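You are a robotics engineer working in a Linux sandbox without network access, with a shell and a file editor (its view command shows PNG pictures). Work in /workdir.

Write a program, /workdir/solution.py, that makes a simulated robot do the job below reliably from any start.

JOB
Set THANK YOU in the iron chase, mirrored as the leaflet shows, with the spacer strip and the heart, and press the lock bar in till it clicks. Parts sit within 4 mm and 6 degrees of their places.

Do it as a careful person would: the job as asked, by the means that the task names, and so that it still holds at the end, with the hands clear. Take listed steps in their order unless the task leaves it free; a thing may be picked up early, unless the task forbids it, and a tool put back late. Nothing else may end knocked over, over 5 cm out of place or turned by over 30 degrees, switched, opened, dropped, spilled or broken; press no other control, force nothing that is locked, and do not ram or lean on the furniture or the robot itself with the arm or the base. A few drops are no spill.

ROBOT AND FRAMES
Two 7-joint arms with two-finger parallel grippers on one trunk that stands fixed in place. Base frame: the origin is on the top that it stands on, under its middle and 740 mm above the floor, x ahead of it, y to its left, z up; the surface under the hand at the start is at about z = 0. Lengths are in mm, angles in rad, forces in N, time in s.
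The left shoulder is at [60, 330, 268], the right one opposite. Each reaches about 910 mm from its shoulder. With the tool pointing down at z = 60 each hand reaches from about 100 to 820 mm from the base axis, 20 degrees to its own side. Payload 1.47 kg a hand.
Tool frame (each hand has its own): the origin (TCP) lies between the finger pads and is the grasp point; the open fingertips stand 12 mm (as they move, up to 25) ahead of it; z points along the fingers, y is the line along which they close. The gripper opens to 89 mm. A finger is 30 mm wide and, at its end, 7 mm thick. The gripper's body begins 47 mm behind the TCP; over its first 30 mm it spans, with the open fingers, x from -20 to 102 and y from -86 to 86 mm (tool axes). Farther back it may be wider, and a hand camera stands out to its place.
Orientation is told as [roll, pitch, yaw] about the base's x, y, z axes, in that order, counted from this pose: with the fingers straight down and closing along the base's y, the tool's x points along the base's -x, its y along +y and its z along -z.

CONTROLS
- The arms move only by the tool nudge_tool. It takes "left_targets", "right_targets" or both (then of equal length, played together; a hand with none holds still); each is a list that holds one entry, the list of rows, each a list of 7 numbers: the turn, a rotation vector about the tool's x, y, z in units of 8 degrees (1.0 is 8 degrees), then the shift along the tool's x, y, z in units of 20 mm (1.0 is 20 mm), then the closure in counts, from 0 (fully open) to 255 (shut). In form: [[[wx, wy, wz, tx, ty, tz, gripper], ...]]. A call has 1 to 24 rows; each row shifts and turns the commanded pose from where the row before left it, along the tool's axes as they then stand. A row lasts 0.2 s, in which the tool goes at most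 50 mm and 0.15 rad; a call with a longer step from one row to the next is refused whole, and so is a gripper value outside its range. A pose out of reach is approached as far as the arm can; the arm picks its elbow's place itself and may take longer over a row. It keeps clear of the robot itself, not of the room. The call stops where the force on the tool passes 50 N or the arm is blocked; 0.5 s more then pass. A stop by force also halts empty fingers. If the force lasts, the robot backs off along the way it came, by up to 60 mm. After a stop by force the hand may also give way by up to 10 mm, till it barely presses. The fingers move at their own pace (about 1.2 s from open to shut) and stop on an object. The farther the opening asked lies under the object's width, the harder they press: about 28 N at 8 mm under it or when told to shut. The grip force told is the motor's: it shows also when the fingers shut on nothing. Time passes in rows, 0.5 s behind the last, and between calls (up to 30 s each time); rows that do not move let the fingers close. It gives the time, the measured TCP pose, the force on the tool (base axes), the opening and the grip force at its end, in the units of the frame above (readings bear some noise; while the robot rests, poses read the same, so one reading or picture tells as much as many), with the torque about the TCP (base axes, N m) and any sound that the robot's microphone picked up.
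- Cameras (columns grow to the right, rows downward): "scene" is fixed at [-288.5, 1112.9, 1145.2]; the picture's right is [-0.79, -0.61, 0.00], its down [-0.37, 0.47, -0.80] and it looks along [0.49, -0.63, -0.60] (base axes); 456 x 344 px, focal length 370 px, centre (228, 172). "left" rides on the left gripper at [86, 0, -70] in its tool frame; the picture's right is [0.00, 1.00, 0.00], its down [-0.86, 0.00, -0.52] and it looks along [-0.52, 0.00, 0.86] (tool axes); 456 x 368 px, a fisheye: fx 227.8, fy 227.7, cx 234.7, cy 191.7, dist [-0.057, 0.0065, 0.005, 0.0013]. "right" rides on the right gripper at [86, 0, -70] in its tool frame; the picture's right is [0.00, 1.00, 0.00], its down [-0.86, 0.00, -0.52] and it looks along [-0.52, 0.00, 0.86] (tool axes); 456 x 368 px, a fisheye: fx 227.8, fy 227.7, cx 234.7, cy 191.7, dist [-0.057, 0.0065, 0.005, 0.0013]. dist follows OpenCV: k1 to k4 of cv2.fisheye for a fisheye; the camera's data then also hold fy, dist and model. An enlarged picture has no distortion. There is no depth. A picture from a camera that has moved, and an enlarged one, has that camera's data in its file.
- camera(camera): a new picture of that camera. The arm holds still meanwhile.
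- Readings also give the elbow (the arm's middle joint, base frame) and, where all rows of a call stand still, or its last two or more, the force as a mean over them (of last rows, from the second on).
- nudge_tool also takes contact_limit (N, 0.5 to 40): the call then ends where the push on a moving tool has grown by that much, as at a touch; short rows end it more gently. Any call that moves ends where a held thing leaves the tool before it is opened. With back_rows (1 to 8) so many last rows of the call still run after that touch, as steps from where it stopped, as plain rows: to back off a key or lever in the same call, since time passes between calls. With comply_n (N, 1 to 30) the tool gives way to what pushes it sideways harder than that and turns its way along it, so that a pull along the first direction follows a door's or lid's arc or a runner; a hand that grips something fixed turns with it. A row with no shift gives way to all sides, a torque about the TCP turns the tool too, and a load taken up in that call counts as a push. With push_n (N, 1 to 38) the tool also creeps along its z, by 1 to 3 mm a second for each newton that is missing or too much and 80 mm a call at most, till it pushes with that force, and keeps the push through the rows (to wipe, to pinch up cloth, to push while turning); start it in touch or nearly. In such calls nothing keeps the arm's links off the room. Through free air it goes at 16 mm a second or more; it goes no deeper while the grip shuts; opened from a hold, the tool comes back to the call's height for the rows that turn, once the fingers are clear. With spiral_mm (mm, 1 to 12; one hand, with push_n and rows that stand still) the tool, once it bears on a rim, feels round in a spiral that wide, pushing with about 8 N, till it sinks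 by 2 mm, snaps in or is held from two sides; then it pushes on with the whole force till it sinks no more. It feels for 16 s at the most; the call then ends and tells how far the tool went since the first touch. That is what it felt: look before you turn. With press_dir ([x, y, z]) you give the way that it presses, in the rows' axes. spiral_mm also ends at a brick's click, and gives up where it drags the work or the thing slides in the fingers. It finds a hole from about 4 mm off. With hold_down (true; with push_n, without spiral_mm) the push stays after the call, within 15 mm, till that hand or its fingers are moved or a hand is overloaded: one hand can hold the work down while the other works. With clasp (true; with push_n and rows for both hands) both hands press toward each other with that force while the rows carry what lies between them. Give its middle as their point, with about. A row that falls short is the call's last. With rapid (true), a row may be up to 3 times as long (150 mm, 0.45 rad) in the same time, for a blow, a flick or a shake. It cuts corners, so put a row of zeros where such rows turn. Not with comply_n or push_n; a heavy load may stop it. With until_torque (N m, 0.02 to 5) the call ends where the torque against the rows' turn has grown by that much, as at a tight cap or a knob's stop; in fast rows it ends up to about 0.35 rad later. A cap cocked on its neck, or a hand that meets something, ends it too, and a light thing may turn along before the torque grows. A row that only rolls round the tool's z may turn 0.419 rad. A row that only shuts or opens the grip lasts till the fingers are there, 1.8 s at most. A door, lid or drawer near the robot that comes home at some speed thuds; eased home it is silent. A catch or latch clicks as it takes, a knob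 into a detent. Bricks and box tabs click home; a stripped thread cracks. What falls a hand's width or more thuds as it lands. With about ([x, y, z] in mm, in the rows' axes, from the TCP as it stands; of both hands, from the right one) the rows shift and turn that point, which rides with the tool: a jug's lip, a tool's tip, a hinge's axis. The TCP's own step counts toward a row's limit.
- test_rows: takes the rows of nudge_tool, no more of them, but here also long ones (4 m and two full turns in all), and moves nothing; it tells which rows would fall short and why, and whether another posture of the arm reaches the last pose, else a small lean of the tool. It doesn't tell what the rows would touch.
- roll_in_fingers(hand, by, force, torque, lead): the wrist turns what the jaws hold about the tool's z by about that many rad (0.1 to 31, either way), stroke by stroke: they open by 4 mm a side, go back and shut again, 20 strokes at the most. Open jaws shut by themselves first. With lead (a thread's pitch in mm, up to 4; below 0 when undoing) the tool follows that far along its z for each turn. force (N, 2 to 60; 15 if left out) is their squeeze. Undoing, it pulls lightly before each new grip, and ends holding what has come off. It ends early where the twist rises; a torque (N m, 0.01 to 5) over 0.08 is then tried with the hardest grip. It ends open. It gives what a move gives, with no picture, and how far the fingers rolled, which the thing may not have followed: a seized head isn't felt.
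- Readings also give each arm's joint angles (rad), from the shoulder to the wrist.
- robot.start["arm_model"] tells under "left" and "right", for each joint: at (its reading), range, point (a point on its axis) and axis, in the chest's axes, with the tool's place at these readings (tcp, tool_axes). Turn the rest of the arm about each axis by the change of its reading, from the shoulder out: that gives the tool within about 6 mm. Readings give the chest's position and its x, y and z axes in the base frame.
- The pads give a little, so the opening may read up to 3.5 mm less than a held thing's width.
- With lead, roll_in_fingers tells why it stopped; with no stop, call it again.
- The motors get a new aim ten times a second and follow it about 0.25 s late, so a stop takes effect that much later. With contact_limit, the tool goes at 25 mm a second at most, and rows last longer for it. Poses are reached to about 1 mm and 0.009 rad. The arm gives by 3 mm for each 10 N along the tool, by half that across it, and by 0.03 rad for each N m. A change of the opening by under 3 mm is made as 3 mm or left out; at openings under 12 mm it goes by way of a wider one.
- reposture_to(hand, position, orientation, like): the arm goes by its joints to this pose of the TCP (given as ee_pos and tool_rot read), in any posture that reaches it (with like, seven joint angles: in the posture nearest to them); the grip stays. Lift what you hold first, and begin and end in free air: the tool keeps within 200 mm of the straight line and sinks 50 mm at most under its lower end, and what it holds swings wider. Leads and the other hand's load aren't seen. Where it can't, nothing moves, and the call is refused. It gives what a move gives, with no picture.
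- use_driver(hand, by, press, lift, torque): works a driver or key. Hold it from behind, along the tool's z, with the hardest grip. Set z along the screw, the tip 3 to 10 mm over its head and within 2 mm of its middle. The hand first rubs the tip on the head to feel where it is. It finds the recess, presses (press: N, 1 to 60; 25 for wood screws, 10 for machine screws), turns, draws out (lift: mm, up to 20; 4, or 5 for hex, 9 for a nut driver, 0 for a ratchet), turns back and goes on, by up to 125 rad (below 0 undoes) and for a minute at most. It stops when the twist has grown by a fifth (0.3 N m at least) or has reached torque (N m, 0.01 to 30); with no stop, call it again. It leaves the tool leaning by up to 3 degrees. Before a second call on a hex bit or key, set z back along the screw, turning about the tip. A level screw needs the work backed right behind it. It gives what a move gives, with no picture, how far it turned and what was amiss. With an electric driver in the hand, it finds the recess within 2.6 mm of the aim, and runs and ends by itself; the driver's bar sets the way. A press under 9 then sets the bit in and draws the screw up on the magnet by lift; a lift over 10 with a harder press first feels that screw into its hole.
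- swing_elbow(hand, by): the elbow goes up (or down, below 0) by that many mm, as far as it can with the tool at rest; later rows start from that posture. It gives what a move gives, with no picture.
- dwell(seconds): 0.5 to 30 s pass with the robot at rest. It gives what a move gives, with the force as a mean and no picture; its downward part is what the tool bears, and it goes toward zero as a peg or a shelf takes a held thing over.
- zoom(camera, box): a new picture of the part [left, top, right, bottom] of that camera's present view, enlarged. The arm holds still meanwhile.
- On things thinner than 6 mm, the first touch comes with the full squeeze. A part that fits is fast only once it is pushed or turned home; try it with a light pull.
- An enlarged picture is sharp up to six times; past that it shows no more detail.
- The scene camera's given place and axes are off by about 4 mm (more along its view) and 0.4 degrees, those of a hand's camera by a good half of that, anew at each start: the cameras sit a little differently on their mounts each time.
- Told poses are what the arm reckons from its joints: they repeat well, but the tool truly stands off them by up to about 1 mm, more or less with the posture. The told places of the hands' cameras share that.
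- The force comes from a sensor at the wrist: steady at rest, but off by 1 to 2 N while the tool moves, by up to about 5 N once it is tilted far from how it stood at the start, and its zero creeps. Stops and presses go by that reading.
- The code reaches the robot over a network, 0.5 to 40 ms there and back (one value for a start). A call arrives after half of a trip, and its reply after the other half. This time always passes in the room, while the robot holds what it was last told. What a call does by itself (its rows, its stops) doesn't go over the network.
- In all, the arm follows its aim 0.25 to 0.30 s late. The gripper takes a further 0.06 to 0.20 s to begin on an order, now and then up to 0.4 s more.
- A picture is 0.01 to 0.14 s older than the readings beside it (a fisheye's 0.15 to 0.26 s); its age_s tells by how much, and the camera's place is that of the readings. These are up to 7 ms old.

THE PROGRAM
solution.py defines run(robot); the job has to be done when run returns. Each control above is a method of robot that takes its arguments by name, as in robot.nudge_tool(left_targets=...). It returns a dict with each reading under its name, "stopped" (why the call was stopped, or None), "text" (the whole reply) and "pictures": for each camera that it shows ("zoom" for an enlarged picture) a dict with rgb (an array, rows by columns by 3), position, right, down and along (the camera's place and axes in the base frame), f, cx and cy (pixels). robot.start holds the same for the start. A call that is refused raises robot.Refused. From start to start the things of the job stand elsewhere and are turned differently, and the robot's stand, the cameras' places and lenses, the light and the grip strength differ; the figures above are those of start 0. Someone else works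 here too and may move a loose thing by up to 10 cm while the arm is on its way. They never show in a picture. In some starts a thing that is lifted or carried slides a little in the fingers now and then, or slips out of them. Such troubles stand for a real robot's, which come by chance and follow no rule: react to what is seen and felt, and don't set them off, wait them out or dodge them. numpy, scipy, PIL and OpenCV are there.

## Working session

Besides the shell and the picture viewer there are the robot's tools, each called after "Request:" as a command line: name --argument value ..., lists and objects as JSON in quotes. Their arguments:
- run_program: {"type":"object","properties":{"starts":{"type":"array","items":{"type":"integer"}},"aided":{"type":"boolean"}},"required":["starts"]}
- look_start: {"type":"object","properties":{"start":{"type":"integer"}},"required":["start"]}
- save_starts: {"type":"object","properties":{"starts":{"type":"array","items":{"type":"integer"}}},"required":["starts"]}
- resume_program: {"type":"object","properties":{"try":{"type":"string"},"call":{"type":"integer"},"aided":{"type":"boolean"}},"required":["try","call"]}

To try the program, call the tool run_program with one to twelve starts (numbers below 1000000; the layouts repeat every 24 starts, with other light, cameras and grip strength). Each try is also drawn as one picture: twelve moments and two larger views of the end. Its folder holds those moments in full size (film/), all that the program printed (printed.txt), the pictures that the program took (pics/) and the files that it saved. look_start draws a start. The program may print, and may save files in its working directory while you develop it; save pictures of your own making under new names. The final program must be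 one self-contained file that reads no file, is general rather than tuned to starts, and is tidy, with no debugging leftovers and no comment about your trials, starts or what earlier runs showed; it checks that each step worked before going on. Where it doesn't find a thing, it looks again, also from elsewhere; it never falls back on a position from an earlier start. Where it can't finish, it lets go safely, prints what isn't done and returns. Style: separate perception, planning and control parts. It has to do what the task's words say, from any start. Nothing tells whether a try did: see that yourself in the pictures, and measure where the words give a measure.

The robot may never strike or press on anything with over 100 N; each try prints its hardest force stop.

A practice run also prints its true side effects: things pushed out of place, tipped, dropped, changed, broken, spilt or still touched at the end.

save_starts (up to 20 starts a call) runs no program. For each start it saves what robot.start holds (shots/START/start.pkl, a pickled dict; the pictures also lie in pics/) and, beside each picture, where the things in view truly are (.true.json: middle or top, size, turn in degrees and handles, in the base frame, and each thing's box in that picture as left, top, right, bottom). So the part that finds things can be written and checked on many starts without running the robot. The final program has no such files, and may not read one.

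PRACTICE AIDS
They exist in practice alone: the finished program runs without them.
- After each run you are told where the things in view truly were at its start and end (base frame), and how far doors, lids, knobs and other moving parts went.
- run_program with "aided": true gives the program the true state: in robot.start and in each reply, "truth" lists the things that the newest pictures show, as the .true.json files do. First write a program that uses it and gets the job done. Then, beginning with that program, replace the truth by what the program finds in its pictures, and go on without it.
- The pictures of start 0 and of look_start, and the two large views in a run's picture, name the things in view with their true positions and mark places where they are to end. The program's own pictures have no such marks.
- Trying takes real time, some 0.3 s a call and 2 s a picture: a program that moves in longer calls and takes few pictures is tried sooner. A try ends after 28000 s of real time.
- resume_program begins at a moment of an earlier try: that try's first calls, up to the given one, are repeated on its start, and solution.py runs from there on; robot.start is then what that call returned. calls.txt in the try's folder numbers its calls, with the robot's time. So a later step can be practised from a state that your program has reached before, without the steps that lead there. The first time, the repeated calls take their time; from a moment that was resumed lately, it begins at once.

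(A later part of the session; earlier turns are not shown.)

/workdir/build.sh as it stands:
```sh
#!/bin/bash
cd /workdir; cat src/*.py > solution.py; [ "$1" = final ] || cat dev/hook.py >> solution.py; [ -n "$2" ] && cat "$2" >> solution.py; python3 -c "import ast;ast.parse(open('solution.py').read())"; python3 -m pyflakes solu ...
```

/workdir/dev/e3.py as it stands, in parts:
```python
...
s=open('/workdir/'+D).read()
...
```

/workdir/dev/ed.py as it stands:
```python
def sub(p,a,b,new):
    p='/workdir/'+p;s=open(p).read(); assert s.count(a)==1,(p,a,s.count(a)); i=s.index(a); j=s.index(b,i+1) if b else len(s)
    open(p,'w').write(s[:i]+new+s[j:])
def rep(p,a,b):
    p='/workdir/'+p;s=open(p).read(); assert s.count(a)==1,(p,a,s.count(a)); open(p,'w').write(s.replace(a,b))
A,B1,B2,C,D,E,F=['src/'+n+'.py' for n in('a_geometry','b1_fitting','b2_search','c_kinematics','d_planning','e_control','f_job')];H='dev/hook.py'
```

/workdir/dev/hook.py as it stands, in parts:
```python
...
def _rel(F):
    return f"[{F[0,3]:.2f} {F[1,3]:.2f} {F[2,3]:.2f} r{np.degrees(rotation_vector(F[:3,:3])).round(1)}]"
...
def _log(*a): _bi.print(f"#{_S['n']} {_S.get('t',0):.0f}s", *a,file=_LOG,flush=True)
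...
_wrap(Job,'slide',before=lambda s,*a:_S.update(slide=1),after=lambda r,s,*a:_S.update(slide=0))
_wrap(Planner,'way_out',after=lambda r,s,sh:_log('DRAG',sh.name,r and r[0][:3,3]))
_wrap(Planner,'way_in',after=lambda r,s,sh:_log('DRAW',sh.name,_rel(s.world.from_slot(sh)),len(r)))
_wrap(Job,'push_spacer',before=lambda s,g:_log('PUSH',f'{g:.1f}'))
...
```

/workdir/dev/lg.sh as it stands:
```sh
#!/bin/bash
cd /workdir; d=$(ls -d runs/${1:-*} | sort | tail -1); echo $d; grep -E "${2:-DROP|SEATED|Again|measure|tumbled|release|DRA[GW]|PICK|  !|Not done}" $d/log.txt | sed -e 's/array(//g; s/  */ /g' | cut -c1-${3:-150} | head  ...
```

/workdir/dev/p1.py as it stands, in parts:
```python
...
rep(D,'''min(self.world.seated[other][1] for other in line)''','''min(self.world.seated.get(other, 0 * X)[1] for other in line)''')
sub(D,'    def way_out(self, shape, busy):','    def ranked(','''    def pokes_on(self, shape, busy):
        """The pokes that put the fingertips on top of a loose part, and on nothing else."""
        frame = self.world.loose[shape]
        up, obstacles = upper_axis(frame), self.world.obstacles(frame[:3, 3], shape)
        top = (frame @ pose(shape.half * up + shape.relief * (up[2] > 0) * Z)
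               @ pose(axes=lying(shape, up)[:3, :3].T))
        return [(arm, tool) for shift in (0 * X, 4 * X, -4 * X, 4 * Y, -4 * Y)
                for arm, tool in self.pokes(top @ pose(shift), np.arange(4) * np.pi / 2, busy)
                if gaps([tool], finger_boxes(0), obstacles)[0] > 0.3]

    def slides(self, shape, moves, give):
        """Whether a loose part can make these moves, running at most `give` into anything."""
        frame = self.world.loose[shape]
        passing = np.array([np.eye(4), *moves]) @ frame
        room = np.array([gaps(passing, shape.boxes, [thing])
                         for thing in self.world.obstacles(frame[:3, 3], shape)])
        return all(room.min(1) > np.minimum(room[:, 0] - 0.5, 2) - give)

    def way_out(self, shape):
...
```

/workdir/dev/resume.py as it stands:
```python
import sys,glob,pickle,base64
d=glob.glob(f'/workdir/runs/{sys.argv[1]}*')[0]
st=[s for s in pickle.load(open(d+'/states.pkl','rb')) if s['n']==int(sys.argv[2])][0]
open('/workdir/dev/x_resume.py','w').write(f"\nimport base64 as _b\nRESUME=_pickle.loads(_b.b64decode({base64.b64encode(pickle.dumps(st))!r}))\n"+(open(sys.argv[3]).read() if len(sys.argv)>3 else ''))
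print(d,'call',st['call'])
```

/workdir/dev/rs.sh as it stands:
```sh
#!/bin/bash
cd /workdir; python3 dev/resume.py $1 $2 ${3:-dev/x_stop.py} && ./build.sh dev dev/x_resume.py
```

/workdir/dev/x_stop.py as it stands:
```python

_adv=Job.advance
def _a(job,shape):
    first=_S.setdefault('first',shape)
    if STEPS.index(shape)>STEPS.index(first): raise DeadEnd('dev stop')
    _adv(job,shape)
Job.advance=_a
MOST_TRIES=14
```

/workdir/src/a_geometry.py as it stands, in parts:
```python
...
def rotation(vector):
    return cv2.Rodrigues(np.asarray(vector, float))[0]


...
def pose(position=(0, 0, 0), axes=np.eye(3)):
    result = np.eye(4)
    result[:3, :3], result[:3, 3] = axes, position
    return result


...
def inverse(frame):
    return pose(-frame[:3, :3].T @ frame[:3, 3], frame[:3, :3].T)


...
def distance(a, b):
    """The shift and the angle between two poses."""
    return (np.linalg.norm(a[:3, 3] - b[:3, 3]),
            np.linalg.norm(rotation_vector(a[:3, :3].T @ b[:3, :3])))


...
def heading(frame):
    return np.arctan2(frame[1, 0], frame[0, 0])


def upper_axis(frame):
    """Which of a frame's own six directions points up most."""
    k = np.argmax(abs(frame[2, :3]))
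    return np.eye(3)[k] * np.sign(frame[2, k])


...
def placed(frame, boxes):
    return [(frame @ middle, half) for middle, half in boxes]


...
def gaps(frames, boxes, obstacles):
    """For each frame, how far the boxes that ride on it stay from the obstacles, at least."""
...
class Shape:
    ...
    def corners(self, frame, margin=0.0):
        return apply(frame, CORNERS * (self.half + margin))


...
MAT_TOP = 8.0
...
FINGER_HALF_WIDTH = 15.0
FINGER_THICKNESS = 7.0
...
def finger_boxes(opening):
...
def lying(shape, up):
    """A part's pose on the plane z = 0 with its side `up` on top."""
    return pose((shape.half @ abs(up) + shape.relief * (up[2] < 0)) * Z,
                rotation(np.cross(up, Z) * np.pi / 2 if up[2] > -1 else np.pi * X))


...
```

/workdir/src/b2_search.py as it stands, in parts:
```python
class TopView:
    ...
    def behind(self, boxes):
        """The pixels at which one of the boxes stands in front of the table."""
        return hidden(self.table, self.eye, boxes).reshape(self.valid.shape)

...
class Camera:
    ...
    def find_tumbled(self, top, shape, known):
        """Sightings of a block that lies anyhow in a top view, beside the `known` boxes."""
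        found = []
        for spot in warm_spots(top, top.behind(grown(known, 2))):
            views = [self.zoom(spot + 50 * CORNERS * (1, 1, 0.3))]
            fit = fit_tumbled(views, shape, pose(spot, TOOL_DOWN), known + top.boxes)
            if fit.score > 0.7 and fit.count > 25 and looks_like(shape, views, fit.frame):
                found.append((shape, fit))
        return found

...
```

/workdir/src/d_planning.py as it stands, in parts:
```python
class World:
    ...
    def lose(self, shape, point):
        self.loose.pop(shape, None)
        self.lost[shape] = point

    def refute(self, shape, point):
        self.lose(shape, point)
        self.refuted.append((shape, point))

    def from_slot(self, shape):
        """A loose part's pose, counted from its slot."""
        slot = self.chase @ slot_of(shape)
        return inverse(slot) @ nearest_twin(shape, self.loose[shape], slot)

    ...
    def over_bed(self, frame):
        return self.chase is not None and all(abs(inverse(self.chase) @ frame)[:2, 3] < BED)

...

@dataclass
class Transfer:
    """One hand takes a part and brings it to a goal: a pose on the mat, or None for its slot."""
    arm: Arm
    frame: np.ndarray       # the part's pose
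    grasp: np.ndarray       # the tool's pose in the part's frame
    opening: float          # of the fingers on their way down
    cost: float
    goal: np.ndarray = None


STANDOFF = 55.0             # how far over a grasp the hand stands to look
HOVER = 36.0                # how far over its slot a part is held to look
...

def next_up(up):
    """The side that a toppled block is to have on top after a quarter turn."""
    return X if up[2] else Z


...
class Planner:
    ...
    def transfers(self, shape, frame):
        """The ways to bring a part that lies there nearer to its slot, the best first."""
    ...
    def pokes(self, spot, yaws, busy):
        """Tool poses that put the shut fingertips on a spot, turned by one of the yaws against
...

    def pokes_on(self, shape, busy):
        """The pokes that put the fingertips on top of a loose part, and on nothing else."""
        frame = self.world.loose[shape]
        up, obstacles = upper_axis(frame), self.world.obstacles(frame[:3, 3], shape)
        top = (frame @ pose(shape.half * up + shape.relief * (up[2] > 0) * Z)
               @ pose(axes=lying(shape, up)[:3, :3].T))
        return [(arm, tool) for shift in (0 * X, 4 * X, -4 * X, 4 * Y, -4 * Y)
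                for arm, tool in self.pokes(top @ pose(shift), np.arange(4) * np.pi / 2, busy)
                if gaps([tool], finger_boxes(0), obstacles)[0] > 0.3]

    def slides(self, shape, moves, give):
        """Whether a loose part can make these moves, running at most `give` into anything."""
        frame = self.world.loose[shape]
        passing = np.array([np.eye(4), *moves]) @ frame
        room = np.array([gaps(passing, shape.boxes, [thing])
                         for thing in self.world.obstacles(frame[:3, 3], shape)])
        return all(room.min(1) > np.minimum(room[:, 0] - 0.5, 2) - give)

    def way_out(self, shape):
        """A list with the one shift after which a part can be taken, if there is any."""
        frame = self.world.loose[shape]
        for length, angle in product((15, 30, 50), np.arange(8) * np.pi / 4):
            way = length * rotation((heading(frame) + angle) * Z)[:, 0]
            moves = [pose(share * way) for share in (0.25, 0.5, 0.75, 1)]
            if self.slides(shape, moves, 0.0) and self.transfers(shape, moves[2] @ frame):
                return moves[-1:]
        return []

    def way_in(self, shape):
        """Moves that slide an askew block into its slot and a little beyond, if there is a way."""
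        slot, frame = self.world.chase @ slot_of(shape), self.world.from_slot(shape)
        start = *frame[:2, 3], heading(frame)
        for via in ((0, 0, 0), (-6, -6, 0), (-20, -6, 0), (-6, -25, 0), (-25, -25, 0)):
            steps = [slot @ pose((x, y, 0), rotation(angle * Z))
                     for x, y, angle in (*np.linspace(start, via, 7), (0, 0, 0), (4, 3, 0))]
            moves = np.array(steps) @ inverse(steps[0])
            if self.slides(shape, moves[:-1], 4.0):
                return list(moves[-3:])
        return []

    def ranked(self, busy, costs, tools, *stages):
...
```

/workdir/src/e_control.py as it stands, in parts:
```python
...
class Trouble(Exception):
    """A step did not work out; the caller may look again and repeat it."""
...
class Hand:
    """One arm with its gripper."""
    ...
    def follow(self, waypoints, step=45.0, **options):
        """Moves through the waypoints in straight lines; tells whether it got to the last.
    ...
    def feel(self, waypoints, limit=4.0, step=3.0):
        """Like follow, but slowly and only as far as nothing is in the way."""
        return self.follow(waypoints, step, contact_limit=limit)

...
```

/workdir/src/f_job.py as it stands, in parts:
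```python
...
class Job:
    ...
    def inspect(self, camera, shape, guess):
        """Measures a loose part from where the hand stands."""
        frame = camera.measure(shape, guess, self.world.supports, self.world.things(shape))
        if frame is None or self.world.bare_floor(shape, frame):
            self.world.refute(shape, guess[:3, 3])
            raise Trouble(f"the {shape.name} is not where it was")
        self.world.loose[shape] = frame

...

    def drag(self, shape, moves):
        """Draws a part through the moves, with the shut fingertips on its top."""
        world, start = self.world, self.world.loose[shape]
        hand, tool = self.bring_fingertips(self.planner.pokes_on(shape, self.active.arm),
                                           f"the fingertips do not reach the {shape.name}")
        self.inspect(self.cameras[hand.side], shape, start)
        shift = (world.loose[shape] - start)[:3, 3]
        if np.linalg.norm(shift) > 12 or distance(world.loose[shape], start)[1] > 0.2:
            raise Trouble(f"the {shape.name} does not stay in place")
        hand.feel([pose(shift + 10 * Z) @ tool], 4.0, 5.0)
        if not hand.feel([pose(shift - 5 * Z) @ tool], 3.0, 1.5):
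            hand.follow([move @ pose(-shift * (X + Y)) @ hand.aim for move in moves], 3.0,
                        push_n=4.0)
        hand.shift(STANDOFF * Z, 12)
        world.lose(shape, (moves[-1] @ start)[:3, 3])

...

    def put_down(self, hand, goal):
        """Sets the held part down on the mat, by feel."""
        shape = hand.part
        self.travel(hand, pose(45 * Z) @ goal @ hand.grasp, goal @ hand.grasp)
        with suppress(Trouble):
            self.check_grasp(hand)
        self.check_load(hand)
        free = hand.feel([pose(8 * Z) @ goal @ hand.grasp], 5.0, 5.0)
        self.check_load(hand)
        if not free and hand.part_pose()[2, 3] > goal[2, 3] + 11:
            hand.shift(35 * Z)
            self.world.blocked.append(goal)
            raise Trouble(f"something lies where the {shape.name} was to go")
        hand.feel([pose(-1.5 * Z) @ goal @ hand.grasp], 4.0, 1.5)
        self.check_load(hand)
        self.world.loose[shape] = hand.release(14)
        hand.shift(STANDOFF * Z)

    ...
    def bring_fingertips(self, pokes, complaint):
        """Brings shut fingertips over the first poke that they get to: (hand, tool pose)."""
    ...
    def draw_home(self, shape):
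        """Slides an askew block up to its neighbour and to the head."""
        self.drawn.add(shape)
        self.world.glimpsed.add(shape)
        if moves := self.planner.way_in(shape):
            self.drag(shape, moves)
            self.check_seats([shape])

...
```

View /workdir/m1.png

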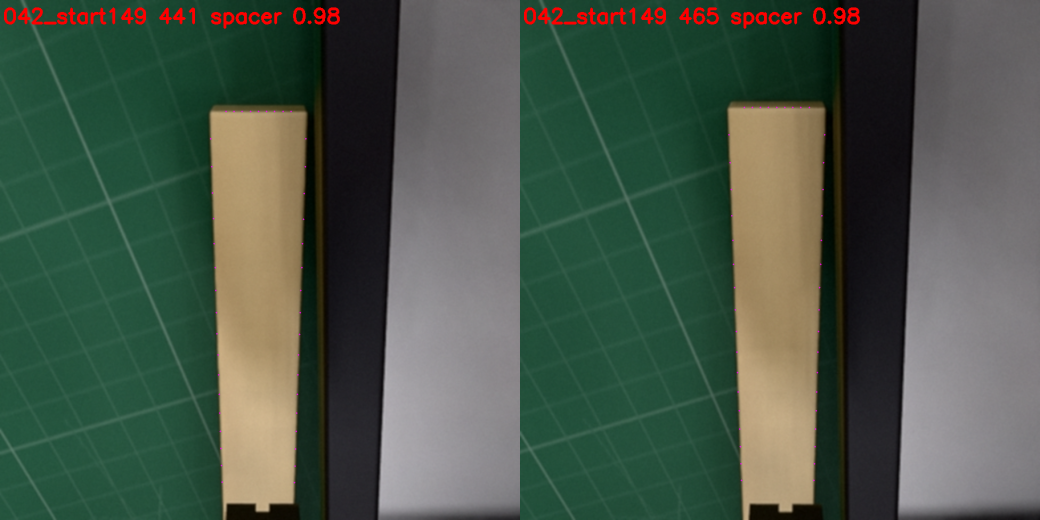

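```bash
cd /workdir/dev && cat > p2.py <<'EOF'
from ed import *
rep(B2,'fit.score > 0.7 and fit.count > 25','fit.score > 0.73 and fit.count > 25')
rep(D,'''STANDOFF = 55.0 ''','''@dataclass
class Slide:
    """Shut fingertips take a loose part through some moves, from its top or else from behind."""
    moves: list
    pokes: list             # (arm, tool pose) to begin with, the best first
    on_top: bool = True


STANDOFF = 55.0 ''')
rep(D,'''def next_up(up):''','''def top_of(shape, frame):
    """The middle of a part's upper side, with z pointing out of it."""
    up = upper_axis(frame)
    return frame @ pose(shape.half * up + shape.relief * (up[2] > 0) * Z, lying(shape, up)[:3, :3].T)


def next_up(up):''')
sub(D,'    def pokes_on(self, shape, busy):','    def slides(','''    def pokes_on(self, shape, busy):
        """The pokes that put the fingertips on top of a loose part, and on nothing else."""
        top = top_of(shape, self.world.loose[shape])
        obstacles = self.world.obstacles(top[:3, 3], shape)
        return [(arm, tool) for shift in (0 * X, 4 * X, -4 * X, 4 * Y, -4 * Y)
                for arm, tool in self.pokes(top @ pose(shift), np.arange(4) * np.pi / 2, busy)
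                if gaps([tool], finger_boxes(0), obstacles)[0] > 0.3]

    def pokes_behind(self, shape, way, busy):
        """The pokes just behind a loose part from which the fingers can push it that way."""
        frame, axes = self.world.loose[shape], rotation(np.arctan2(way[1], way[0]) * Z)
        middle, fingers = pose(frame[:3, 3], axes), finger_boxes(0)
        back, _, low = shape.corners(inverse(middle) @ frame).min(0)
        obstacles = self.world.obstacles(frame[:3, 3], shape)
        return [(arm, tool) for aside in (0, 4, -4)
                for yaw, half in ((0, FINGER_HALF_WIDTH), (np.pi / 2, FINGER_THICKNESS))
                for arm, tool in self.pokes(middle @ pose((back - half - 4, aside, low)),
                                            (yaw, yaw + np.pi), busy)
                if gaps([pose(5 * Z) @ tool], fingers, placed(frame, shape.boxes))[0] > 1
                and gaps([pose(5 * Z + share * way) @ tool for share in (0, 0.5, 1)], fingers,
                         obstacles).min() > 0.3]

''')
sub(D,'    def way_out(self, shape):','    def way_in(','''    def way_out(self, shape, busy):
        """A slide after which a part can be taken, or None.

        The mat holds a part better than the fingertips do, so there it is rather pushed.
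        """
        frame = self.world.loose[shape]
        on_mat = (abs(shape.corners(frame)[:, 2].min() - MAT_TOP) < 4
                  and not self.world.over_bed(frame))
        for on_top, length in product((not on_mat, on_mat), (15, 30, 50)):
            for angle in np.radians(np.arange(0, 360, 45 if on_top else 90)):
                way = length * rotation((heading(top_of(shape, frame)) + angle) * Z)[:, 0]
                moves = [pose(share * way) for share in (0.25, 0.5, 0.7, 1)]
                if self.slides(shape, moves, 0.0) and self.transfers(shape, moves[2] @ frame):
                    if pokes := (self.pokes_on(shape, busy) if on_top
                                 else self.pokes_behind(shape, way, busy)):
                        return Slide(moves[-1:], pokes, on_top)

''')
rep(D,'''    def way_in(self, shape):
        """Moves that slide an askew block into its slot and a little beyond, if there is a way."""''','''    def way_in(self, shape, busy):
        """A slide that takes an askew block into its slot and aims a little beyond, or None."""''')
rep(D,'''                return list(moves[-3:])
        return []
''','''                return Slide(list(moves[-3:]), self.pokes_on(shape, busy))
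''')
sub(F,'    def drag(self, shape, moves):','    def put_down(','''    def drag(self, shape, slide):
        """Moves a part over the ground with the shut fingertips."""
        world, start = self.world, self.world.loose[shape]
        hand, tool = self.bring_fingertips(slide.pokes, f"no fingertips reach the {shape.name}")
        self.inspect(self.cameras[hand.side], shape, start)
        shift = (world.loose[shape] - start)[:3, 3]
        if np.linalg.norm(shift) > 12 or distance(world.loose[shape], start)[1] > 0.2:
            raise Trouble(f"the {shape.name} does not stay in place")
        hand.feel([pose(shift + 10 * Z) @ tool], 4.0, 5.0)
        if not hand.feel([pose(shift - 5 * Z) @ tool], 3.0, 1.5):
            hand.shift(3 * Z * (not slide.on_top))
            path = [move @ pose(-shift * (X + Y)) @ hand.aim for move in slide.moves]
            hand.follow(path, 3.0, **({"push_n": 4.0} if slide.on_top else {"contact_limit": 8.0}))
        hand.shift(STANDOFF * Z, 12)
        world.lose(shape, (slide.moves[-1] @ start)[:3, 3])

    def draw_out(self, shape):
        """Slides a part out of a tight spot; where that cannot be done, it is looked for anew."""
        point = self.world.loose[shape][:3, 3]
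        slide = self.planner.way_out(shape, self.active.arm)
        if slide is None:
            self.world.refute(shape, point)
            raise Trouble(f"there is no way to take the {shape.name}")
        self.drag(shape, slide)

''')
rep(F,'''        if moves := self.planner.way_in(shape):
            self.drag(shape, moves)
''','''        if slide := self.planner.way_in(shape, self.active.arm):
            self.drag(shape, slide)
''')
rep(H,"lambda r,s,sh:_log('DRAG',sh.name,r and r[0][:3,3]))","lambda r,s,sh,b:_log('DRAG',sh.name,r and (r.moves[0][:3,3],r.on_top,len(r.pokes))))")
rep(H,"lambda r,s,sh:_log('DRAW',sh.name,_rel(s.world.from_slot(sh)),len(r)))","lambda r,s,sh,b:_log('DRAW',sh.name,_rel(s.world.from_slot(sh)),r and len(r.pokes)))")
EOF
python3 p2.py; cd ..; awk 'length>100' src/*.py; dev/rs.sh 035_start149 424
```

```text
    return frame @ pose(shape.half * up + shape.relief * (up[2] > 0) * Z, lying(shape, up)[:3, :3].T)
/workdir/runs/035_start149 call 424
2787 solution.py
```

Request:
resume_program --try "035_start149" --call 424 --aided true

```text
start 149: the program ran to its end; ended at 1439 s after 523 calls; force stops 0; side effects: none; picture: runs/043_start149/film.png
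truly, at the start (base frame, mm): iron chase middle [238.0, -11.0, 18.0], turned 75.0 degrees; letter t block middle [487.0, 394.0, 20.0], turned -72.0 degrees; letter h block middle [533.0, 38.0, 15.0], turned 151.0 degrees; letter a block middle [295.0, 551.0, 20.0], turned -26.0 degrees; letter n block middle [294.0, 274.0, 20.0], turned 22.0 degrees; letter k block middle [223.0, 451.0, 20.0], turned 9.0 degrees; letter y block middle [392.0, 296.0, 20.0], turned 37.0 degrees; letter o block middle [492.0, 481.0, 20.0], turned -115.0 degrees; letter u block middle [296.0, -326.0, 16.0], turned -4.0 degrees; heart block middle [482.0, -41.0, 20.0], turned -123.0 degrees; spacer strip middle [472.0, 176.0, 17.0], turned 66.0 degrees; lock bar middle [440.0, 500.0, 19.0], turned -95.0 degrees; green work mat middle [360.0, 150.0, 4.0], turned -90.0 degrees; letter l block middle [360.0, 510.0, 20.0], turned -100.0 degrees; letter e block middle [275.0, 370.0, 20.0], turned -86.0 degrees; wood type leaflet middle [634.0, 340.0, 133.0], turned -90.0 degrees
truly, at the end (base frame, mm): iron chase middle [238.0, -11.0, 18.0], turned 75.0 degrees; letter t block middle [222.0, 53.0, 24.0], turned 75.0 degrees; letter h block middle [217.0, 26.0, 24.0], turned -105.0 degrees; letter a block middle [206.0, -1.0, 24.0], turned 75.0 degrees; letter n block middle [198.0, -30.0, 24.0], turned 75.0 degrees; letter k block middle [191.0, -57.0, 24.0], turned 75.0 degrees; letter y block middle [392.0, 296.0, 20.0], turned 37.0 degrees; letter o block middle [492.0, 481.0, 20.0], turned -115.0 degrees; letter u block middle [296.0, -326.0, 16.0], turned -3.0 degrees; heart block middle [482.0, -41.0, 20.0], turned -123.0 degrees; spacer strip middle [326.0, -1.0, 13.0],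 turned 72.0 degrees; lock bar middle [440.0, 500.0, 19.0], turned -95.0 degrees
Not done: spacer, Y, O, U, heart, lock bar, the click; the spacer is nowhere to be seen.
```

```bash
cd /workdir && dev/lg.sh '*' 'SEATED|Again|measure|DRA[GW]|PICK|Not done' 120 24
```

```text
runs/043_start149
#435 724s measure spacer True 0.94 (325.2,-0.8,12.7 y71.8 T90.0) true(326,-1,13.0 y72 T90) vs guess [-0.00 0.03 0.30 r[-
#435 724s DRAG spacer ([ 9.39, 28.49, 0. ]), False, 22)
#440 733s measure spacer True 0.81 (317.0,-3.5,20.5 y71.9 T177.1) true(326,-1,13.0 y72 T90) vs guess [-5.06 7.80 -6.96 r
#440 733s Again: the spacer does not stay in place.
#445 740s measure spacer True 0.94 (325.1,-1.4,12.7 y71.8 T90.0) true(326,-1,13.0 y72 T90) vs guess [4.10 -7.01 -8.03 r[
#450 745s measure spacer True 0.94 (324.9,-0.7,12.7 y71.8 T90.0) true(326,-1,13.0 y72 T90) vs guess [0.61 0.01 -0.38 r[ 
#450 745s DRAG spacer ([ 9.39, 28.49, 0. ]), False, 16)
#455 754s measure spacer True 0.74 (318.9,-5.0,17.0 y71.9 T180.0) true(326,-1,13.0 y72 T90) vs guess [-5.99 4.28 -4.29 r
#455 754s Again: the spacer does not stay in place.
#460 760s measure spacer True 0.95 (325.1,-0.9,12.7 y71.7 T90.0) true(326,-1,13.0 y72 T90) vs guess [5.84 -4.57 -4.30 r[
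#460 760s DRAG spacer ([ 9.41, 28.49, 0. ]), False, 22)
#465 769s measure spacer False 0.00 (324.8,-1.6,17.0 y71.7 T0.0) true(326,-1,13.0 y72 T90) vs guess [-0.77 4.30 -0.04 r[
#465 769s Again: the spacer is not where it was.
#477 790s measure spacer True 0.95 (325.5,-0.0,12.7 y71.8 T90.0) true(326,-1,13.0 y72 T90) vs guess [1.16 0.05 0.28 r[-0
#477 790s DRAG spacer ([ 9.39, 28.49, 0. ]), False, 22)
#482 800s measure spacer True 0.62 (300.6,-54.2,17.0 y74.8 T0.0) true(326,-1,13.0 y72 T90) vs guess [-59.23 4.28 -6.63 r
#482 800s Again: the spacer does not stay in place.
#487 807s measure spacer True 0.71 (321.8,-11.6,12.6 y71.8 T90.0) true(326,-1,13.0 y72 T90) vs guess [46.62 -9.24 -4.45 
#487 807s DRAG spacer ([15.65, 47.49, 0. ]), False, 16)
#492 816s measure spacer False 0.21 (302.7,-48.1,31.5 y72.9 T89.7) true(326,-1,13.0 y72 T90) vs guess [-40.62 18.92 -6.6
#492 816s Again: the spacer is not where it was.
#504 837s measure spacer True 0.89 (325.3,0.1,12.7 y71.7 T90.0) true(326,-1,13.0 y72 T90) vs guess [0.30 0.03 -0.04 r[-0
#504 837s DRAG spacer ([ 9.41, 28.48, 0. ]), False, 16)
#509 846s measure spacer False 0.56 (319.4,-3.4,17.0 y72.0 T0.0) true(326,-1,13.0 y72 T90) vs guess [-5.21 4.31 -4.54 r[
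```

```bash
cd /workdir/dev && cat > p3.py <<'EOF'
from ed import *
sub(F,'    def drag(self, shape, slide):','    def draw_out(','''    def drag(self, shape, slide):
        """Moves a part over the ground with the shut fingertips."""
        hand, tool = self.bring_fingertips(slide.pokes, f"no fingertips reach the {shape.name}")
        hand.feel([pose(10 * Z) @ tool], 4.0, 5.0)
        if not hand.feel([pose(-6 * Z) @ tool], 3.0, 1.5):
            hand.shift(3 * Z * (not slide.on_top))
            hand.follow([move @ hand.aim for move in slide.moves], 3.0,
                        **({"push_n": 4.0} if slide.on_top else {"contact_limit": 8.0}))
        hand.shift(STANDOFF * Z, 12)
        self.world.lose(shape, (slide.moves[-1] @ self.world.loose[shape])[:3, 3])

''')
rep(D,'''    return frame @ pose(shape.half * up + shape.relief * (up[2] > 0) * Z, lying(shape, up)[:3, :3].T)
''','''    middle = shape.half * up + shape.relief * (up[2] > 0) * Z
    return frame @ pose(middle, lying(shape, up)[:3, :3].T)
''')
EOF
python3 p3.py; cd ..; awk 'length>100' src/*.py; dev/rs.sh 035_start149 424
```

```text
/workdir/runs/035_start149 call 424
2783 solution.py
```

Request:
resume_program --try "035_start149" --call 424 --aided true

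```text
start 149: the program ran to its end; ended at 1236 s after 318 calls; force stops 0; side effects: none; picture: runs/044_start149/film.png
truly, at the start (base frame, mm): iron chase middle [238.0, -11.0, 18.0], turned 75.0 degrees; letter t block middle [487.0, 394.0, 20.0], turned -72.0 degrees; letter h block middle [533.0, 38.0, 15.0], turned 151.0 degrees; letter a block middle [295.0, 551.0, 20.0], turned -26.0 degrees; letter n block middle [294.0, 274.0, 20.0], turned 22.0 degrees; letter k block middle [223.0, 451.0, 20.0], turned 9.0 degrees; letter y block middle [392.0, 296.0, 20.0], turned 37.0 degrees; letter o block middle [492.0, 481.0, 20.0], turned -115.0 degrees; letter u block middle [296.0, -326.0, 16.0], turned -4.0 degrees; heart block middle [482.0, -41.0, 20.0], turned -123.0 degrees; spacer strip middle [472.0, 176.0, 17.0], turned 66.0 degrees; lock bar middle [440.0, 500.0, 19.0], turned -95.0 degrees; green work mat middle [360.0, 150.0, 4.0], turned -90.0 degrees; letter l block middle [360.0, 510.0, 20.0], turned -100.0 degrees; letter e block middle [275.0, 370.0, 20.0], turned -86.0 degrees; wood type leaflet middle [634.0, 340.0, 133.0], turned -90.0 degrees
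truly, at the end (base frame, mm): iron chase middle [238.0, -11.0, 18.0], turned 75.0 degrees; letter t block middle [222.0, 53.0, 24.0], turned 75.0 degrees; letter h block middle [218.0, 26.0, 24.0], turned -105.0 degrees; letter a block middle [206.0, -1.0, 24.0], turned 75.0 degrees; letter n block middle [199.0, -30.0, 24.0], turned 75.0 degrees; letter k block middle [191.0, -57.0, 24.0], turned 75.0 degrees; letter u block middle [296.0, -326.0, 16.0], turned -3.0 degrees; heart block middle [482.0, -41.0, 20.0], turned -124.0 degrees; spacer strip middle [326.0, -1.0, 13.0], turned 72.0 degrees; lock bar middle [440.0, 500.0, 19.0], turned -95.0 degrees
Not done: spacer, Y, O, U, heart, lock bar, the click; the spacer does not come to its place.
```

```bash
cd /workdir && dev/lg.sh '*' 'SEATED|Again|measure|DRA[GW]|PICK|Not done' 120 24
```

```text
runs/044_start149
#435 721s measure spacer True 0.95 (325.5,0.1,12.7 y71.8 T90.0) true(326,-1,13.0 y72 T90) vs guess [0.92 0.05 0.25 r[-0.
#435 721s DRAG spacer ([ 9.39, 28.49, 0. ]), False, 22)
#456 759s measure spacer True 0.96 (325.4,0.0,12.7 y71.7 T90.0) true(326,-1,13.0 y72 T90) vs guess [0.72 0.15 -2.01 r[-0
#456 759s DRAG spacer ([ 9.4 , 28.49, 0. ]), False, 22)
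#483 802s measure spacer True 0.90 (326.2,-2.0,12.7 y71.7 T90.0) true(326,-1,13.0 y72 T90) vs guess [-1.36 0.15 1.66 r[-
#483 802s DRAG spacer ([ 9.41, 28.48, 0. ]), False, 22)
#503 837s measure spacer True 0.95 (325.2,-0.4,12.7 y71.8 T90.0) true(326,-1,13.0 y72 T90) vs guess [-0.13 0.15 -0.09 r[
#503 837s DRAG spacer ([ 9.39, 28.49, 0. ]), False, 22)
#523 869s measure spacer True 0.95 (325.2,-0.7,12.7 y71.7 T90.0) true(326,-1,13.0 y72 T90) vs guess [-0.98 0.06 0.32 r[ 
#523 869s DRAG spacer ([ 9.41, 28.49, 0. ]), False, 22)
#544 902s measure spacer True 0.94 (326.0,-1.9,12.7 y71.7 T90.0) true(326,-1,13.0 y72 T90) vs guess [-0.79 0.16 -0.94 r[
#544 902s DRAG spacer ([ 9.4 , 28.49, 0. ]), False, 22)
#564 937s measure spacer True 0.97 (325.5,0.2,12.7 y71.8 T90.0) true(326,-1,13.0 y72 T90) vs guess [0.81 0.10 0.37 r[-0.
#564 937s DRAG spacer ([ 9.38, 28.5 , 0. ]), False, 22)
#591 980s measure spacer True 0.96 (325.5,0.2,12.7 y71.7 T90.0) true(326,-1,13.0 y72 T90) vs guess [0.54 0.15 0.43 r[-0.
#591 980s DRAG spacer ([ 9.4 , 28.49, 0. ]), False, 22)
#611 1014s measure spacer True 0.94 (325.0,-0.7,12.7 y71.7 T90.0) true(326,-1,13.0 y72 T90) vs guess [-0.45 0.16 0.18 r[
#611 1014s DRAG spacer ([ 9.4 , 28.49, 0. ]), False, 16)
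#632 1049s measure spacer True 0.95 (325.5,0.1,12.7 y71.8 T90.0) true(326,-1,13.0 y72 T90) vs guess [-0.10 0.10 0.08 r[ 
#632 1049s DRAG spacer ([ 9.38, 28.49, 0. ]), False, 22)
#652 1083s measure spacer True 0.93 (325.5,-0.9,12.7 y71.7 T90.0) true(326,-1,13.0 y72 T90) vs guess [-1.13 0.10 0.41 r[
#652 1083s DRAG spacer ([ 9.41, 28.49, 0. ]), False, 22)
#679 1124s measure spacer True 0.97 (325.4,-0.1,12.7 y71.8 T90.0) true(326,-1,13.0 y72 T90) vs guess [0.45 0.13 0.25 r[-
#679 1124s DRAG spacer ([ 9.39, 28.49, 0. ]), False, 22)
```

```bash
cd /workdir && sed -n '/^#435.*DRAG/,/^#45[0-9]/p' runs/044_start149/log.txt | cut -c1-220 | head; grep -E '^ *(43[5-9]|44[0-9])\b' runs/044_start149/calls.txt | tr '\n' ';'; cat dev/x_stop.py > dev/x_dbg.py; cat >> dev/x_dbg.py <<'EOF'
MOST_TRIES=1
_dr=Job.drag
def _d(job,sh,sl):
    _log('poke',sl.pokes[0][0].side,sl.pokes[0][1].round(2).tolist())
    f=Hand.follow
    def g(s,w,*a,**k):
        r=f(s,w,*a,**k); _log('  follow',r,k,w[-1][:3,3].round(1),s.pose[:3,3].round(1),s.force,s.reply['stopped']); return r
    Hand.follow=g
    try: _dr(job,sh,sl)
    finally: Hand.follow=f
Job.drag=_d
EOF
dev/rs.sh 035_start149 424 dev/x_dbg.py
```

```text
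#435 721s DRAG spacer (array([ 9.39, 28.49,  0.  ]), False, 22)
#443 738s STATE spacer left [ 0.6  0.2  0.4  2.3 -0.1  0.7 -0.8]
#451 745s world [540. 129. 552.] chase (237.1,-9.8,17.4 y75.0 T0.2) missing [] off []
435 720.9 s zoom;436 725.6 s nudge_tool;437 725.7 s test_rows;438 729.2 s nudge_tool;439 731.7 s nudge_tool;440 732.7 s nudge_tool;441 733.9 s nudge_tool;442 736.4 s nudge_tool;443 738.4 s nudge_tool;444 740.5 s nudge_tool;445 740.5 s test_rows;446 745.0 s nudge_tool;447 745.1 s zoom;448 745.1 s zoom;449 745.2 s zoom;/workdir/runs/035_start149 call 424
2794 solution.py
```

Request:
resume_program --try "035_start149" --call 424 --aided true

```text
start 149: the program ran to its end; ended at 747 s after 22 calls; force stops 0; side effects: none; picture: runs/045_start149/film.png
truly, at the start (base frame, mm): iron chase middle [238.0, -11.0, 18.0], turned 75.0 degrees; letter t block middle [487.0, 394.0, 20.0], turned -72.0 degrees; letter h block middle [533.0, 38.0, 15.0], turned 151.0 degrees; letter a block middle [295.0, 551.0, 20.0], turned -26.0 degrees; letter n block middle [294.0, 274.0, 20.0], turned 22.0 degrees; letter k block middle [223.0, 451.0, 20.0], turned 9.0 degrees; letter y block middle [392.0, 296.0, 20.0], turned 37.0 degrees; letter o block middle [492.0, 481.0, 20.0], turned -115.0 degrees; letter u block middle [296.0, -326.0, 16.0], turned -4.0 degrees; heart block middle [482.0, -41.0, 20.0], turned -123.0 degrees; spacer strip middle [472.0, 176.0, 17.0], turned 66.0 degrees; lock bar middle [440.0, 500.0, 19.0], turned -95.0 degrees; green work mat middle [360.0, 150.0, 4.0], turned -90.0 degrees; letter l block middle [360.0, 510.0, 20.0], turned -100.0 degrees; letter e block middle [275.0, 370.0, 20.0], turned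 -86.0 degrees; wood type leaflet middle [634.0, 340.0, 133.0], turned -90.0 degrees
truly, at the end (base frame, mm): iron chase middle [238.0, -11.0, 18.0], turned 75.0 degrees; letter t block middle [222.0, 53.0, 24.0], turned 75.0 degrees; letter h block middle [217.0, 26.0, 24.0], turned -105.0 degrees; letter a block middle [206.0, -1.0, 24.0], turned 75.0 degrees; letter n block middle [198.0, -30.0, 24.0], turned 75.0 degrees; letter k block middle [191.0, -57.0, 24.0], turned 75.0 degrees; letter y block middle [392.0, 296.0, 20.0], turned 37.0 degrees; letter o block middle [492.0, 481.0, 20.0], turned -115.0 degrees; letter u block middle [296.0, -326.0, 16.0], turned -3.0 degrees; heart block middle [482.0, -41.0, 20.0], turned -123.0 degrees; spacer strip middle [326.0, -1.0, 13.0], turned 72.0 degrees; lock bar middle [440.0, 500.0, 19.0], turned -95.0 degrees
Not done: spacer, Y, O, U, heart, lock bar, the click; the spacer does not come to its place.
```

```bash
cd /workdir && dev/lg.sh '*' 'poke|follow|DRAG' 260 24
```

```text
runs/045_start149
#435 722s DRAG spacer ([ 9.4 , 28.49, 0. ]), False, 22)
#435 722s poke left [[-0.31, -0.95, 0.0, 297.29], [-0.95, 0.31, 0.0, -85.39], [0.0, 0.0, -1.0, 32.09], [0.0, 0.0, 0.0, 1.0]]
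#438 730s follow True {} [297.3 -85.4 77.1] [297.2 -85.5 76.2] [ 0.1 0.1 -0.4] None
#439 732s follow False {'contact_limit': 4.0} [297.3 -85.4 42.1] [297.8 -85.1 43.7] [-0.2 0.1 0.1] stopped in row 8 (left hand): the force on the tool changed by as much as was asked; the commanded pose now lies on the row's line, as far along as the tool got
#440 733s follow False {'contact_limit': 3.0} [297.3 -85.4 26.1] [297.8 -85.1 43.7] [-0.1 0.1 -0.2] stopped in row 2 (left hand): the force on the tool changed by as much as was asked; the commanded pose now lies on the row's line, as far along as the tool got
#441 734s follow True {} [297.8 -85.1 46.7] [297.8 -84.9 46.5] [ 0. 0. -0.4] None
#442 737s follow True {'contact_limit': 8.0} [307.2 -56.6 46.7] [307.1 -56.9 46.3] [-0.2 -0.1 -0.3] None
#443 739s follow True {} [307.2 -56.6 101.7] [307. -57. 102.] [ 0. -0.1 -0.5] None
```

```bash
cd /workdir/dev && cat > p4.py <<'EOF'
from ed import *
sub(D,'    def pokes_on(self, shape, busy):','    def slides(','''    def roomy(self, shape, pokes, shifts):
        """The pokes whose fingers, so shifted, touch nothing but the part; tight ones come last."""
        obstacles = self.world.obstacles(self.world.loose[shape][:3, 3], shape)
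        room = [gaps([pose(shift) @ tool for shift in shifts], finger_boxes(0), obstacles).min()
                for _, tool in pokes]
        return [pokes[k] for k in np.argsort(-np.minimum(room, 4).round(), kind="stable")
                if room[k] > 0.3]

    def pokes_on(self, shape, busy):
        """The pokes that put the fingertips on top of a loose part."""
        top, yaws = top_of(shape, self.world.loose[shape]), np.arange(4) * np.pi / 2
        return self.roomy(shape, [poke for shift in (0 * X, 4 * X, -4 * X, 4 * Y, -4 * Y)
                                  for poke in self.pokes(top @ pose(shift), yaws, busy)], [0 * Z])

    def pokes_behind(self, shape, way, busy):
        """The pokes just behind a loose part from which the fingers can push it that way."""
        frame = self.world.loose[shape]
        middle = pose(frame[:3, 3], rotation(np.arctan2(way[1], way[0]) * Z))
        back, _, low = shape.corners(inverse(middle) @ frame).min(0)
        pokes = [(arm, tool) for aside in (0, 5, -5)
                 for yaw, half in ((0, FINGER_HALF_WIDTH), (np.pi / 2, FINGER_THICKNESS))
                 for arm, tool in self.pokes(middle @ pose((back - half - 4, aside, low)),
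                                             (yaw, yaw + np.pi), busy)
                 if gaps([tool], finger_boxes(0), placed(frame, shape.boxes))[0] > 0.5]
        return self.roomy(shape, pokes, [5 * Z + share * way for share in (0, 0.5, 1)])

''')
EOF
python3 p4.py; cd ..; cp dev/x_dbg.py dev/x_dbg2.py; echo 'MAT_TOP_=MAT_TOP
Planner.pokes_behind=lambda *a:[]' >> dev/x_dbg2.py; dev/rs.sh 035_start149 424 dev/x_dbg2.py
```

```text
/workdir/runs/035_start149 call 424
2800 solution.py
```

Request:
resume_program --try "035_start149" --call 424 --aided true

```text
start 149: the program ran to its end; ended at 749 s after 22 calls; force stops 0; side effects: none; picture: runs/046_start149/film.png
truly, at the start (base frame, mm): iron chase middle [238.0, -11.0, 18.0], turned 75.0 degrees; letter t block middle [487.0, 394.0, 20.0], turned -72.0 degrees; letter h block middle [533.0, 38.0, 15.0], turned 151.0 degrees; letter a block middle [295.0, 551.0, 20.0], turned -26.0 degrees; letter n block middle [294.0, 274.0, 20.0], turned 22.0 degrees; letter k block middle [223.0, 451.0, 20.0], turned 9.0 degrees; letter y block middle [392.0, 296.0, 20.0], turned 37.0 degrees; letter o block middle [492.0, 481.0, 20.0], turned -115.0 degrees; letter u block middle [296.0, -326.0, 16.0], turned -4.0 degrees; heart block middle [482.0, -41.0, 20.0], turned -123.0 degrees; spacer strip middle [472.0, 176.0, 17.0], turned 66.0 degrees; lock bar middle [440.0, 500.0, 19.0], turned -95.0 degrees; green work mat middle [360.0, 150.0, 4.0], turned -90.0 degrees; letter l block middle [360.0, 510.0, 20.0], turned -100.0 degrees; letter e block middle [275.0, 370.0, 20.0], turned -86.0 degrees; wood type leaflet middle [634.0, 340.0, 133.0], turned -90.0 degrees
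truly, at the end (base frame, mm): iron chase middle [238.0, -11.0, 18.0], turned 75.0 degrees; letter t block middle [222.0, 53.0, 24.0], turned 75.0 degrees; letter h block middle [217.0, 26.0, 24.0], turned -105.0 degrees; letter a block middle [206.0, -1.0, 24.0], turned 75.0 degrees; letter n block middle [198.0, -30.0, 24.0], turned 75.0 degrees; letter k block middle [191.0, -57.0, 24.0], turned 75.0 degrees; letter y block middle [392.0, 296.0, 20.0], turned 37.0 degrees; letter o block middle [492.0, 481.0, 20.0], turned -115.0 degrees; letter u block middle [296.0, -326.0, 16.0], turned -3.0 degrees; heart block middle [482.0, -41.0, 20.0], turned -124.0 degrees; spacer strip middle [326.0, -1.0, 13.0], turned 72.0 degrees; lock bar middle [440.0, 500.0, 19.0], turned -95.0 degrees
Not done: spacer, Y, O, U, heart, lock bar, the click; the spacer does not come to its place.
```

```bash
cd /workdir && dev/lg.sh '*' 'poke|follow|DRAG' 200 24; dev/rs.sh 035_start149 424
```

```text
runs/046_start149
#435 722s DRAG spacer ([ 6.75, -13.4 , 0. ]), True, 132)
#435 722s poke left [[-0.31, -0.95, 0.0, 325.44], [-0.95, 0.31, -0.0, 0.12], [0.0, -0.0, -1.0, 41.15], [0.0, 0.0, 0.0, 1.0]]
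#438 732s follow True {} [325.4 0.1 86.2] [325.5 0.3 86. ] [ 0.2 0.1 -0.4] None
#439 734s follow True {'contact_limit': 4.0} [325.4 0.1 51.2] [325.7 0.3 49.9] [ 0. 0. -0.3] None
#440 736s follow False {'contact_limit': 3.0} [325.4 0.1 35.2] [326.2 -0.1 41.3] [-0.1 0.4 0.3] stopped in row 9 (left hand): the force on the tool changed by as much as was asked; the commanded pose 
#441 737s follow True {} [326.2 -0.1 41.3] [326.2 -0.2 41.3] [-0.1 0.2 0. ] None
#442 739s follow True {'push_n': 4.0} [332.9 -13.5 41.3] [332.8 -12.8 41.2] [-0.9 2.5 3.6] None
#443 741s follow True {} [332.9 -13.5 96.3] [332.3 -12.9 95.3] [-0.1 0. -0.4] None
/workdir/runs/035_start149 call 424
2787 solution.py
```

```bash
cd /workdir && ls && tail -c 1500 solution.py | head -40; ls runs | tail -5
```

```text
base.py
build.sh
dev
kin0.py
log.txt
m1.png
mont.py
pics
runs
shots
solution.py
src
start0
summ.py
summ.txt
CqpE+I/wcqhRbbz4b9cj8L1KFzjv5R0lGKMAWaUR0B87MzMzMzNjAJjeJRHQGyAAAAAAACMAmN5lEdAZYAAAAAAAIwFYWdlX3OURz+64UeuFHrhjAVzaGFwZZRNWAFNyAFLA4eUdWpjAQAAfZQojAhwb3NpdGlvbpRoBmgJSwCFlGgLh5RSlChLAUsDhZRoE4lDGAAAAAAA4HJAmpmZmZmZSEDNzMzMzCR4QJR0lGKMBXJpZ2h0lGgGaAlLAIWUaAuHlFKUKEsBSwOFlGgTiUMYYTJVMCqpM78AAAAAAADwP2EyVTAqqVO/lHSUYowEZG93bpRoBmgJSwCFlGgLh5RSlChLAUsDhZRoE4lDGG1Wfa62Yus/kst/SL99TT/LEMe6uI3gP5R0lGKMBWFsb25nlGgGaAlLAIWUaAuHlFKUKEsBSwOFlGgTiUMYyxDHuriN4D8tQxzr4jZKv21Wfa62Yuu/lHSUYmqkAQAAR0BseZmZmZmajAJjeJRHQG1WZmZmZmaMAmN5lEdAZ/ZmZmZmZowCZnmUR0BsdmZmZmZmjARkaXN0lGgGaAlLAIWUaAuHlFKUKEsBSwSFlGgTiUMgyXa+nxovrb85tMh2vp96P3sUrkfhenQ/lPYGX5hMVT+UdJRijAVtb2RlbJSMB2Zpc2hleWWUjAVhZ2Vfc5RHP8crAgxJul5qqAEAAE1wAU3IAUsDh5R1ajsBAAB9lCiMCHBvc2l0aW9ulGgGaAlLAIWUaAuHlFKUKEsBSwOFlGgTiUMYZmZmZmZ+cUDNzMzMzKR+QM3MzMzMxHpAlHSUYowFcmlnaHSUaAZoCUsAhZRoC4eUUpQoSwFLA4WUaBOJQxgtQxzr4jYavwAAAAAAAPA/x7q4jQbwRr+UdJRijARkb3dulGgGaAlLAIWUaAuHlFKUKEsBSwOFlGgTiUMYApoIG55e6z8tQxzr4jY6P9zXgXNGlOA/lHSUYowFYWxvbmeUaAZoCUsAhZRoC4eUUpQoSwFLA4WUaBOJQxjc14FzRpTgP2EyVTAqqUO/ApoIG55e67+UdJRiaqQBAABHQGx5mZmZmZqMAmN4lEdAbVZmZmZmZowCY3mUR0Bn9mZmZmZmjAJmeZRHQGx2ZmZmZmaMBGRpc3SUaAZoCUsAhZRoC4eUUpQoSwFLBIWUaBOJQyDJdr6fGi+tvzm0yHa+n3o/exSuR+F6dD+U9gZfmExVP5R0lGKMBW1vZGVslIwHZmlzaGV5ZZSMBWFnZV9zlEc/yBBiTdLxqmqoAQAATXABTcgBSwOHlHV1dXUu'))

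_adv=Job.advance
def _a(job,shape):
    first=_S.setdefault('first',shape)
    if STEPS.index(shape)>STEPS.index(first): raise DeadEnd('dev stop')
    _adv(job,shape)
Job.advance=_a
MOST_TRIES=14
042_start149
043_start149
044_start149
045_start149
046_start149
```

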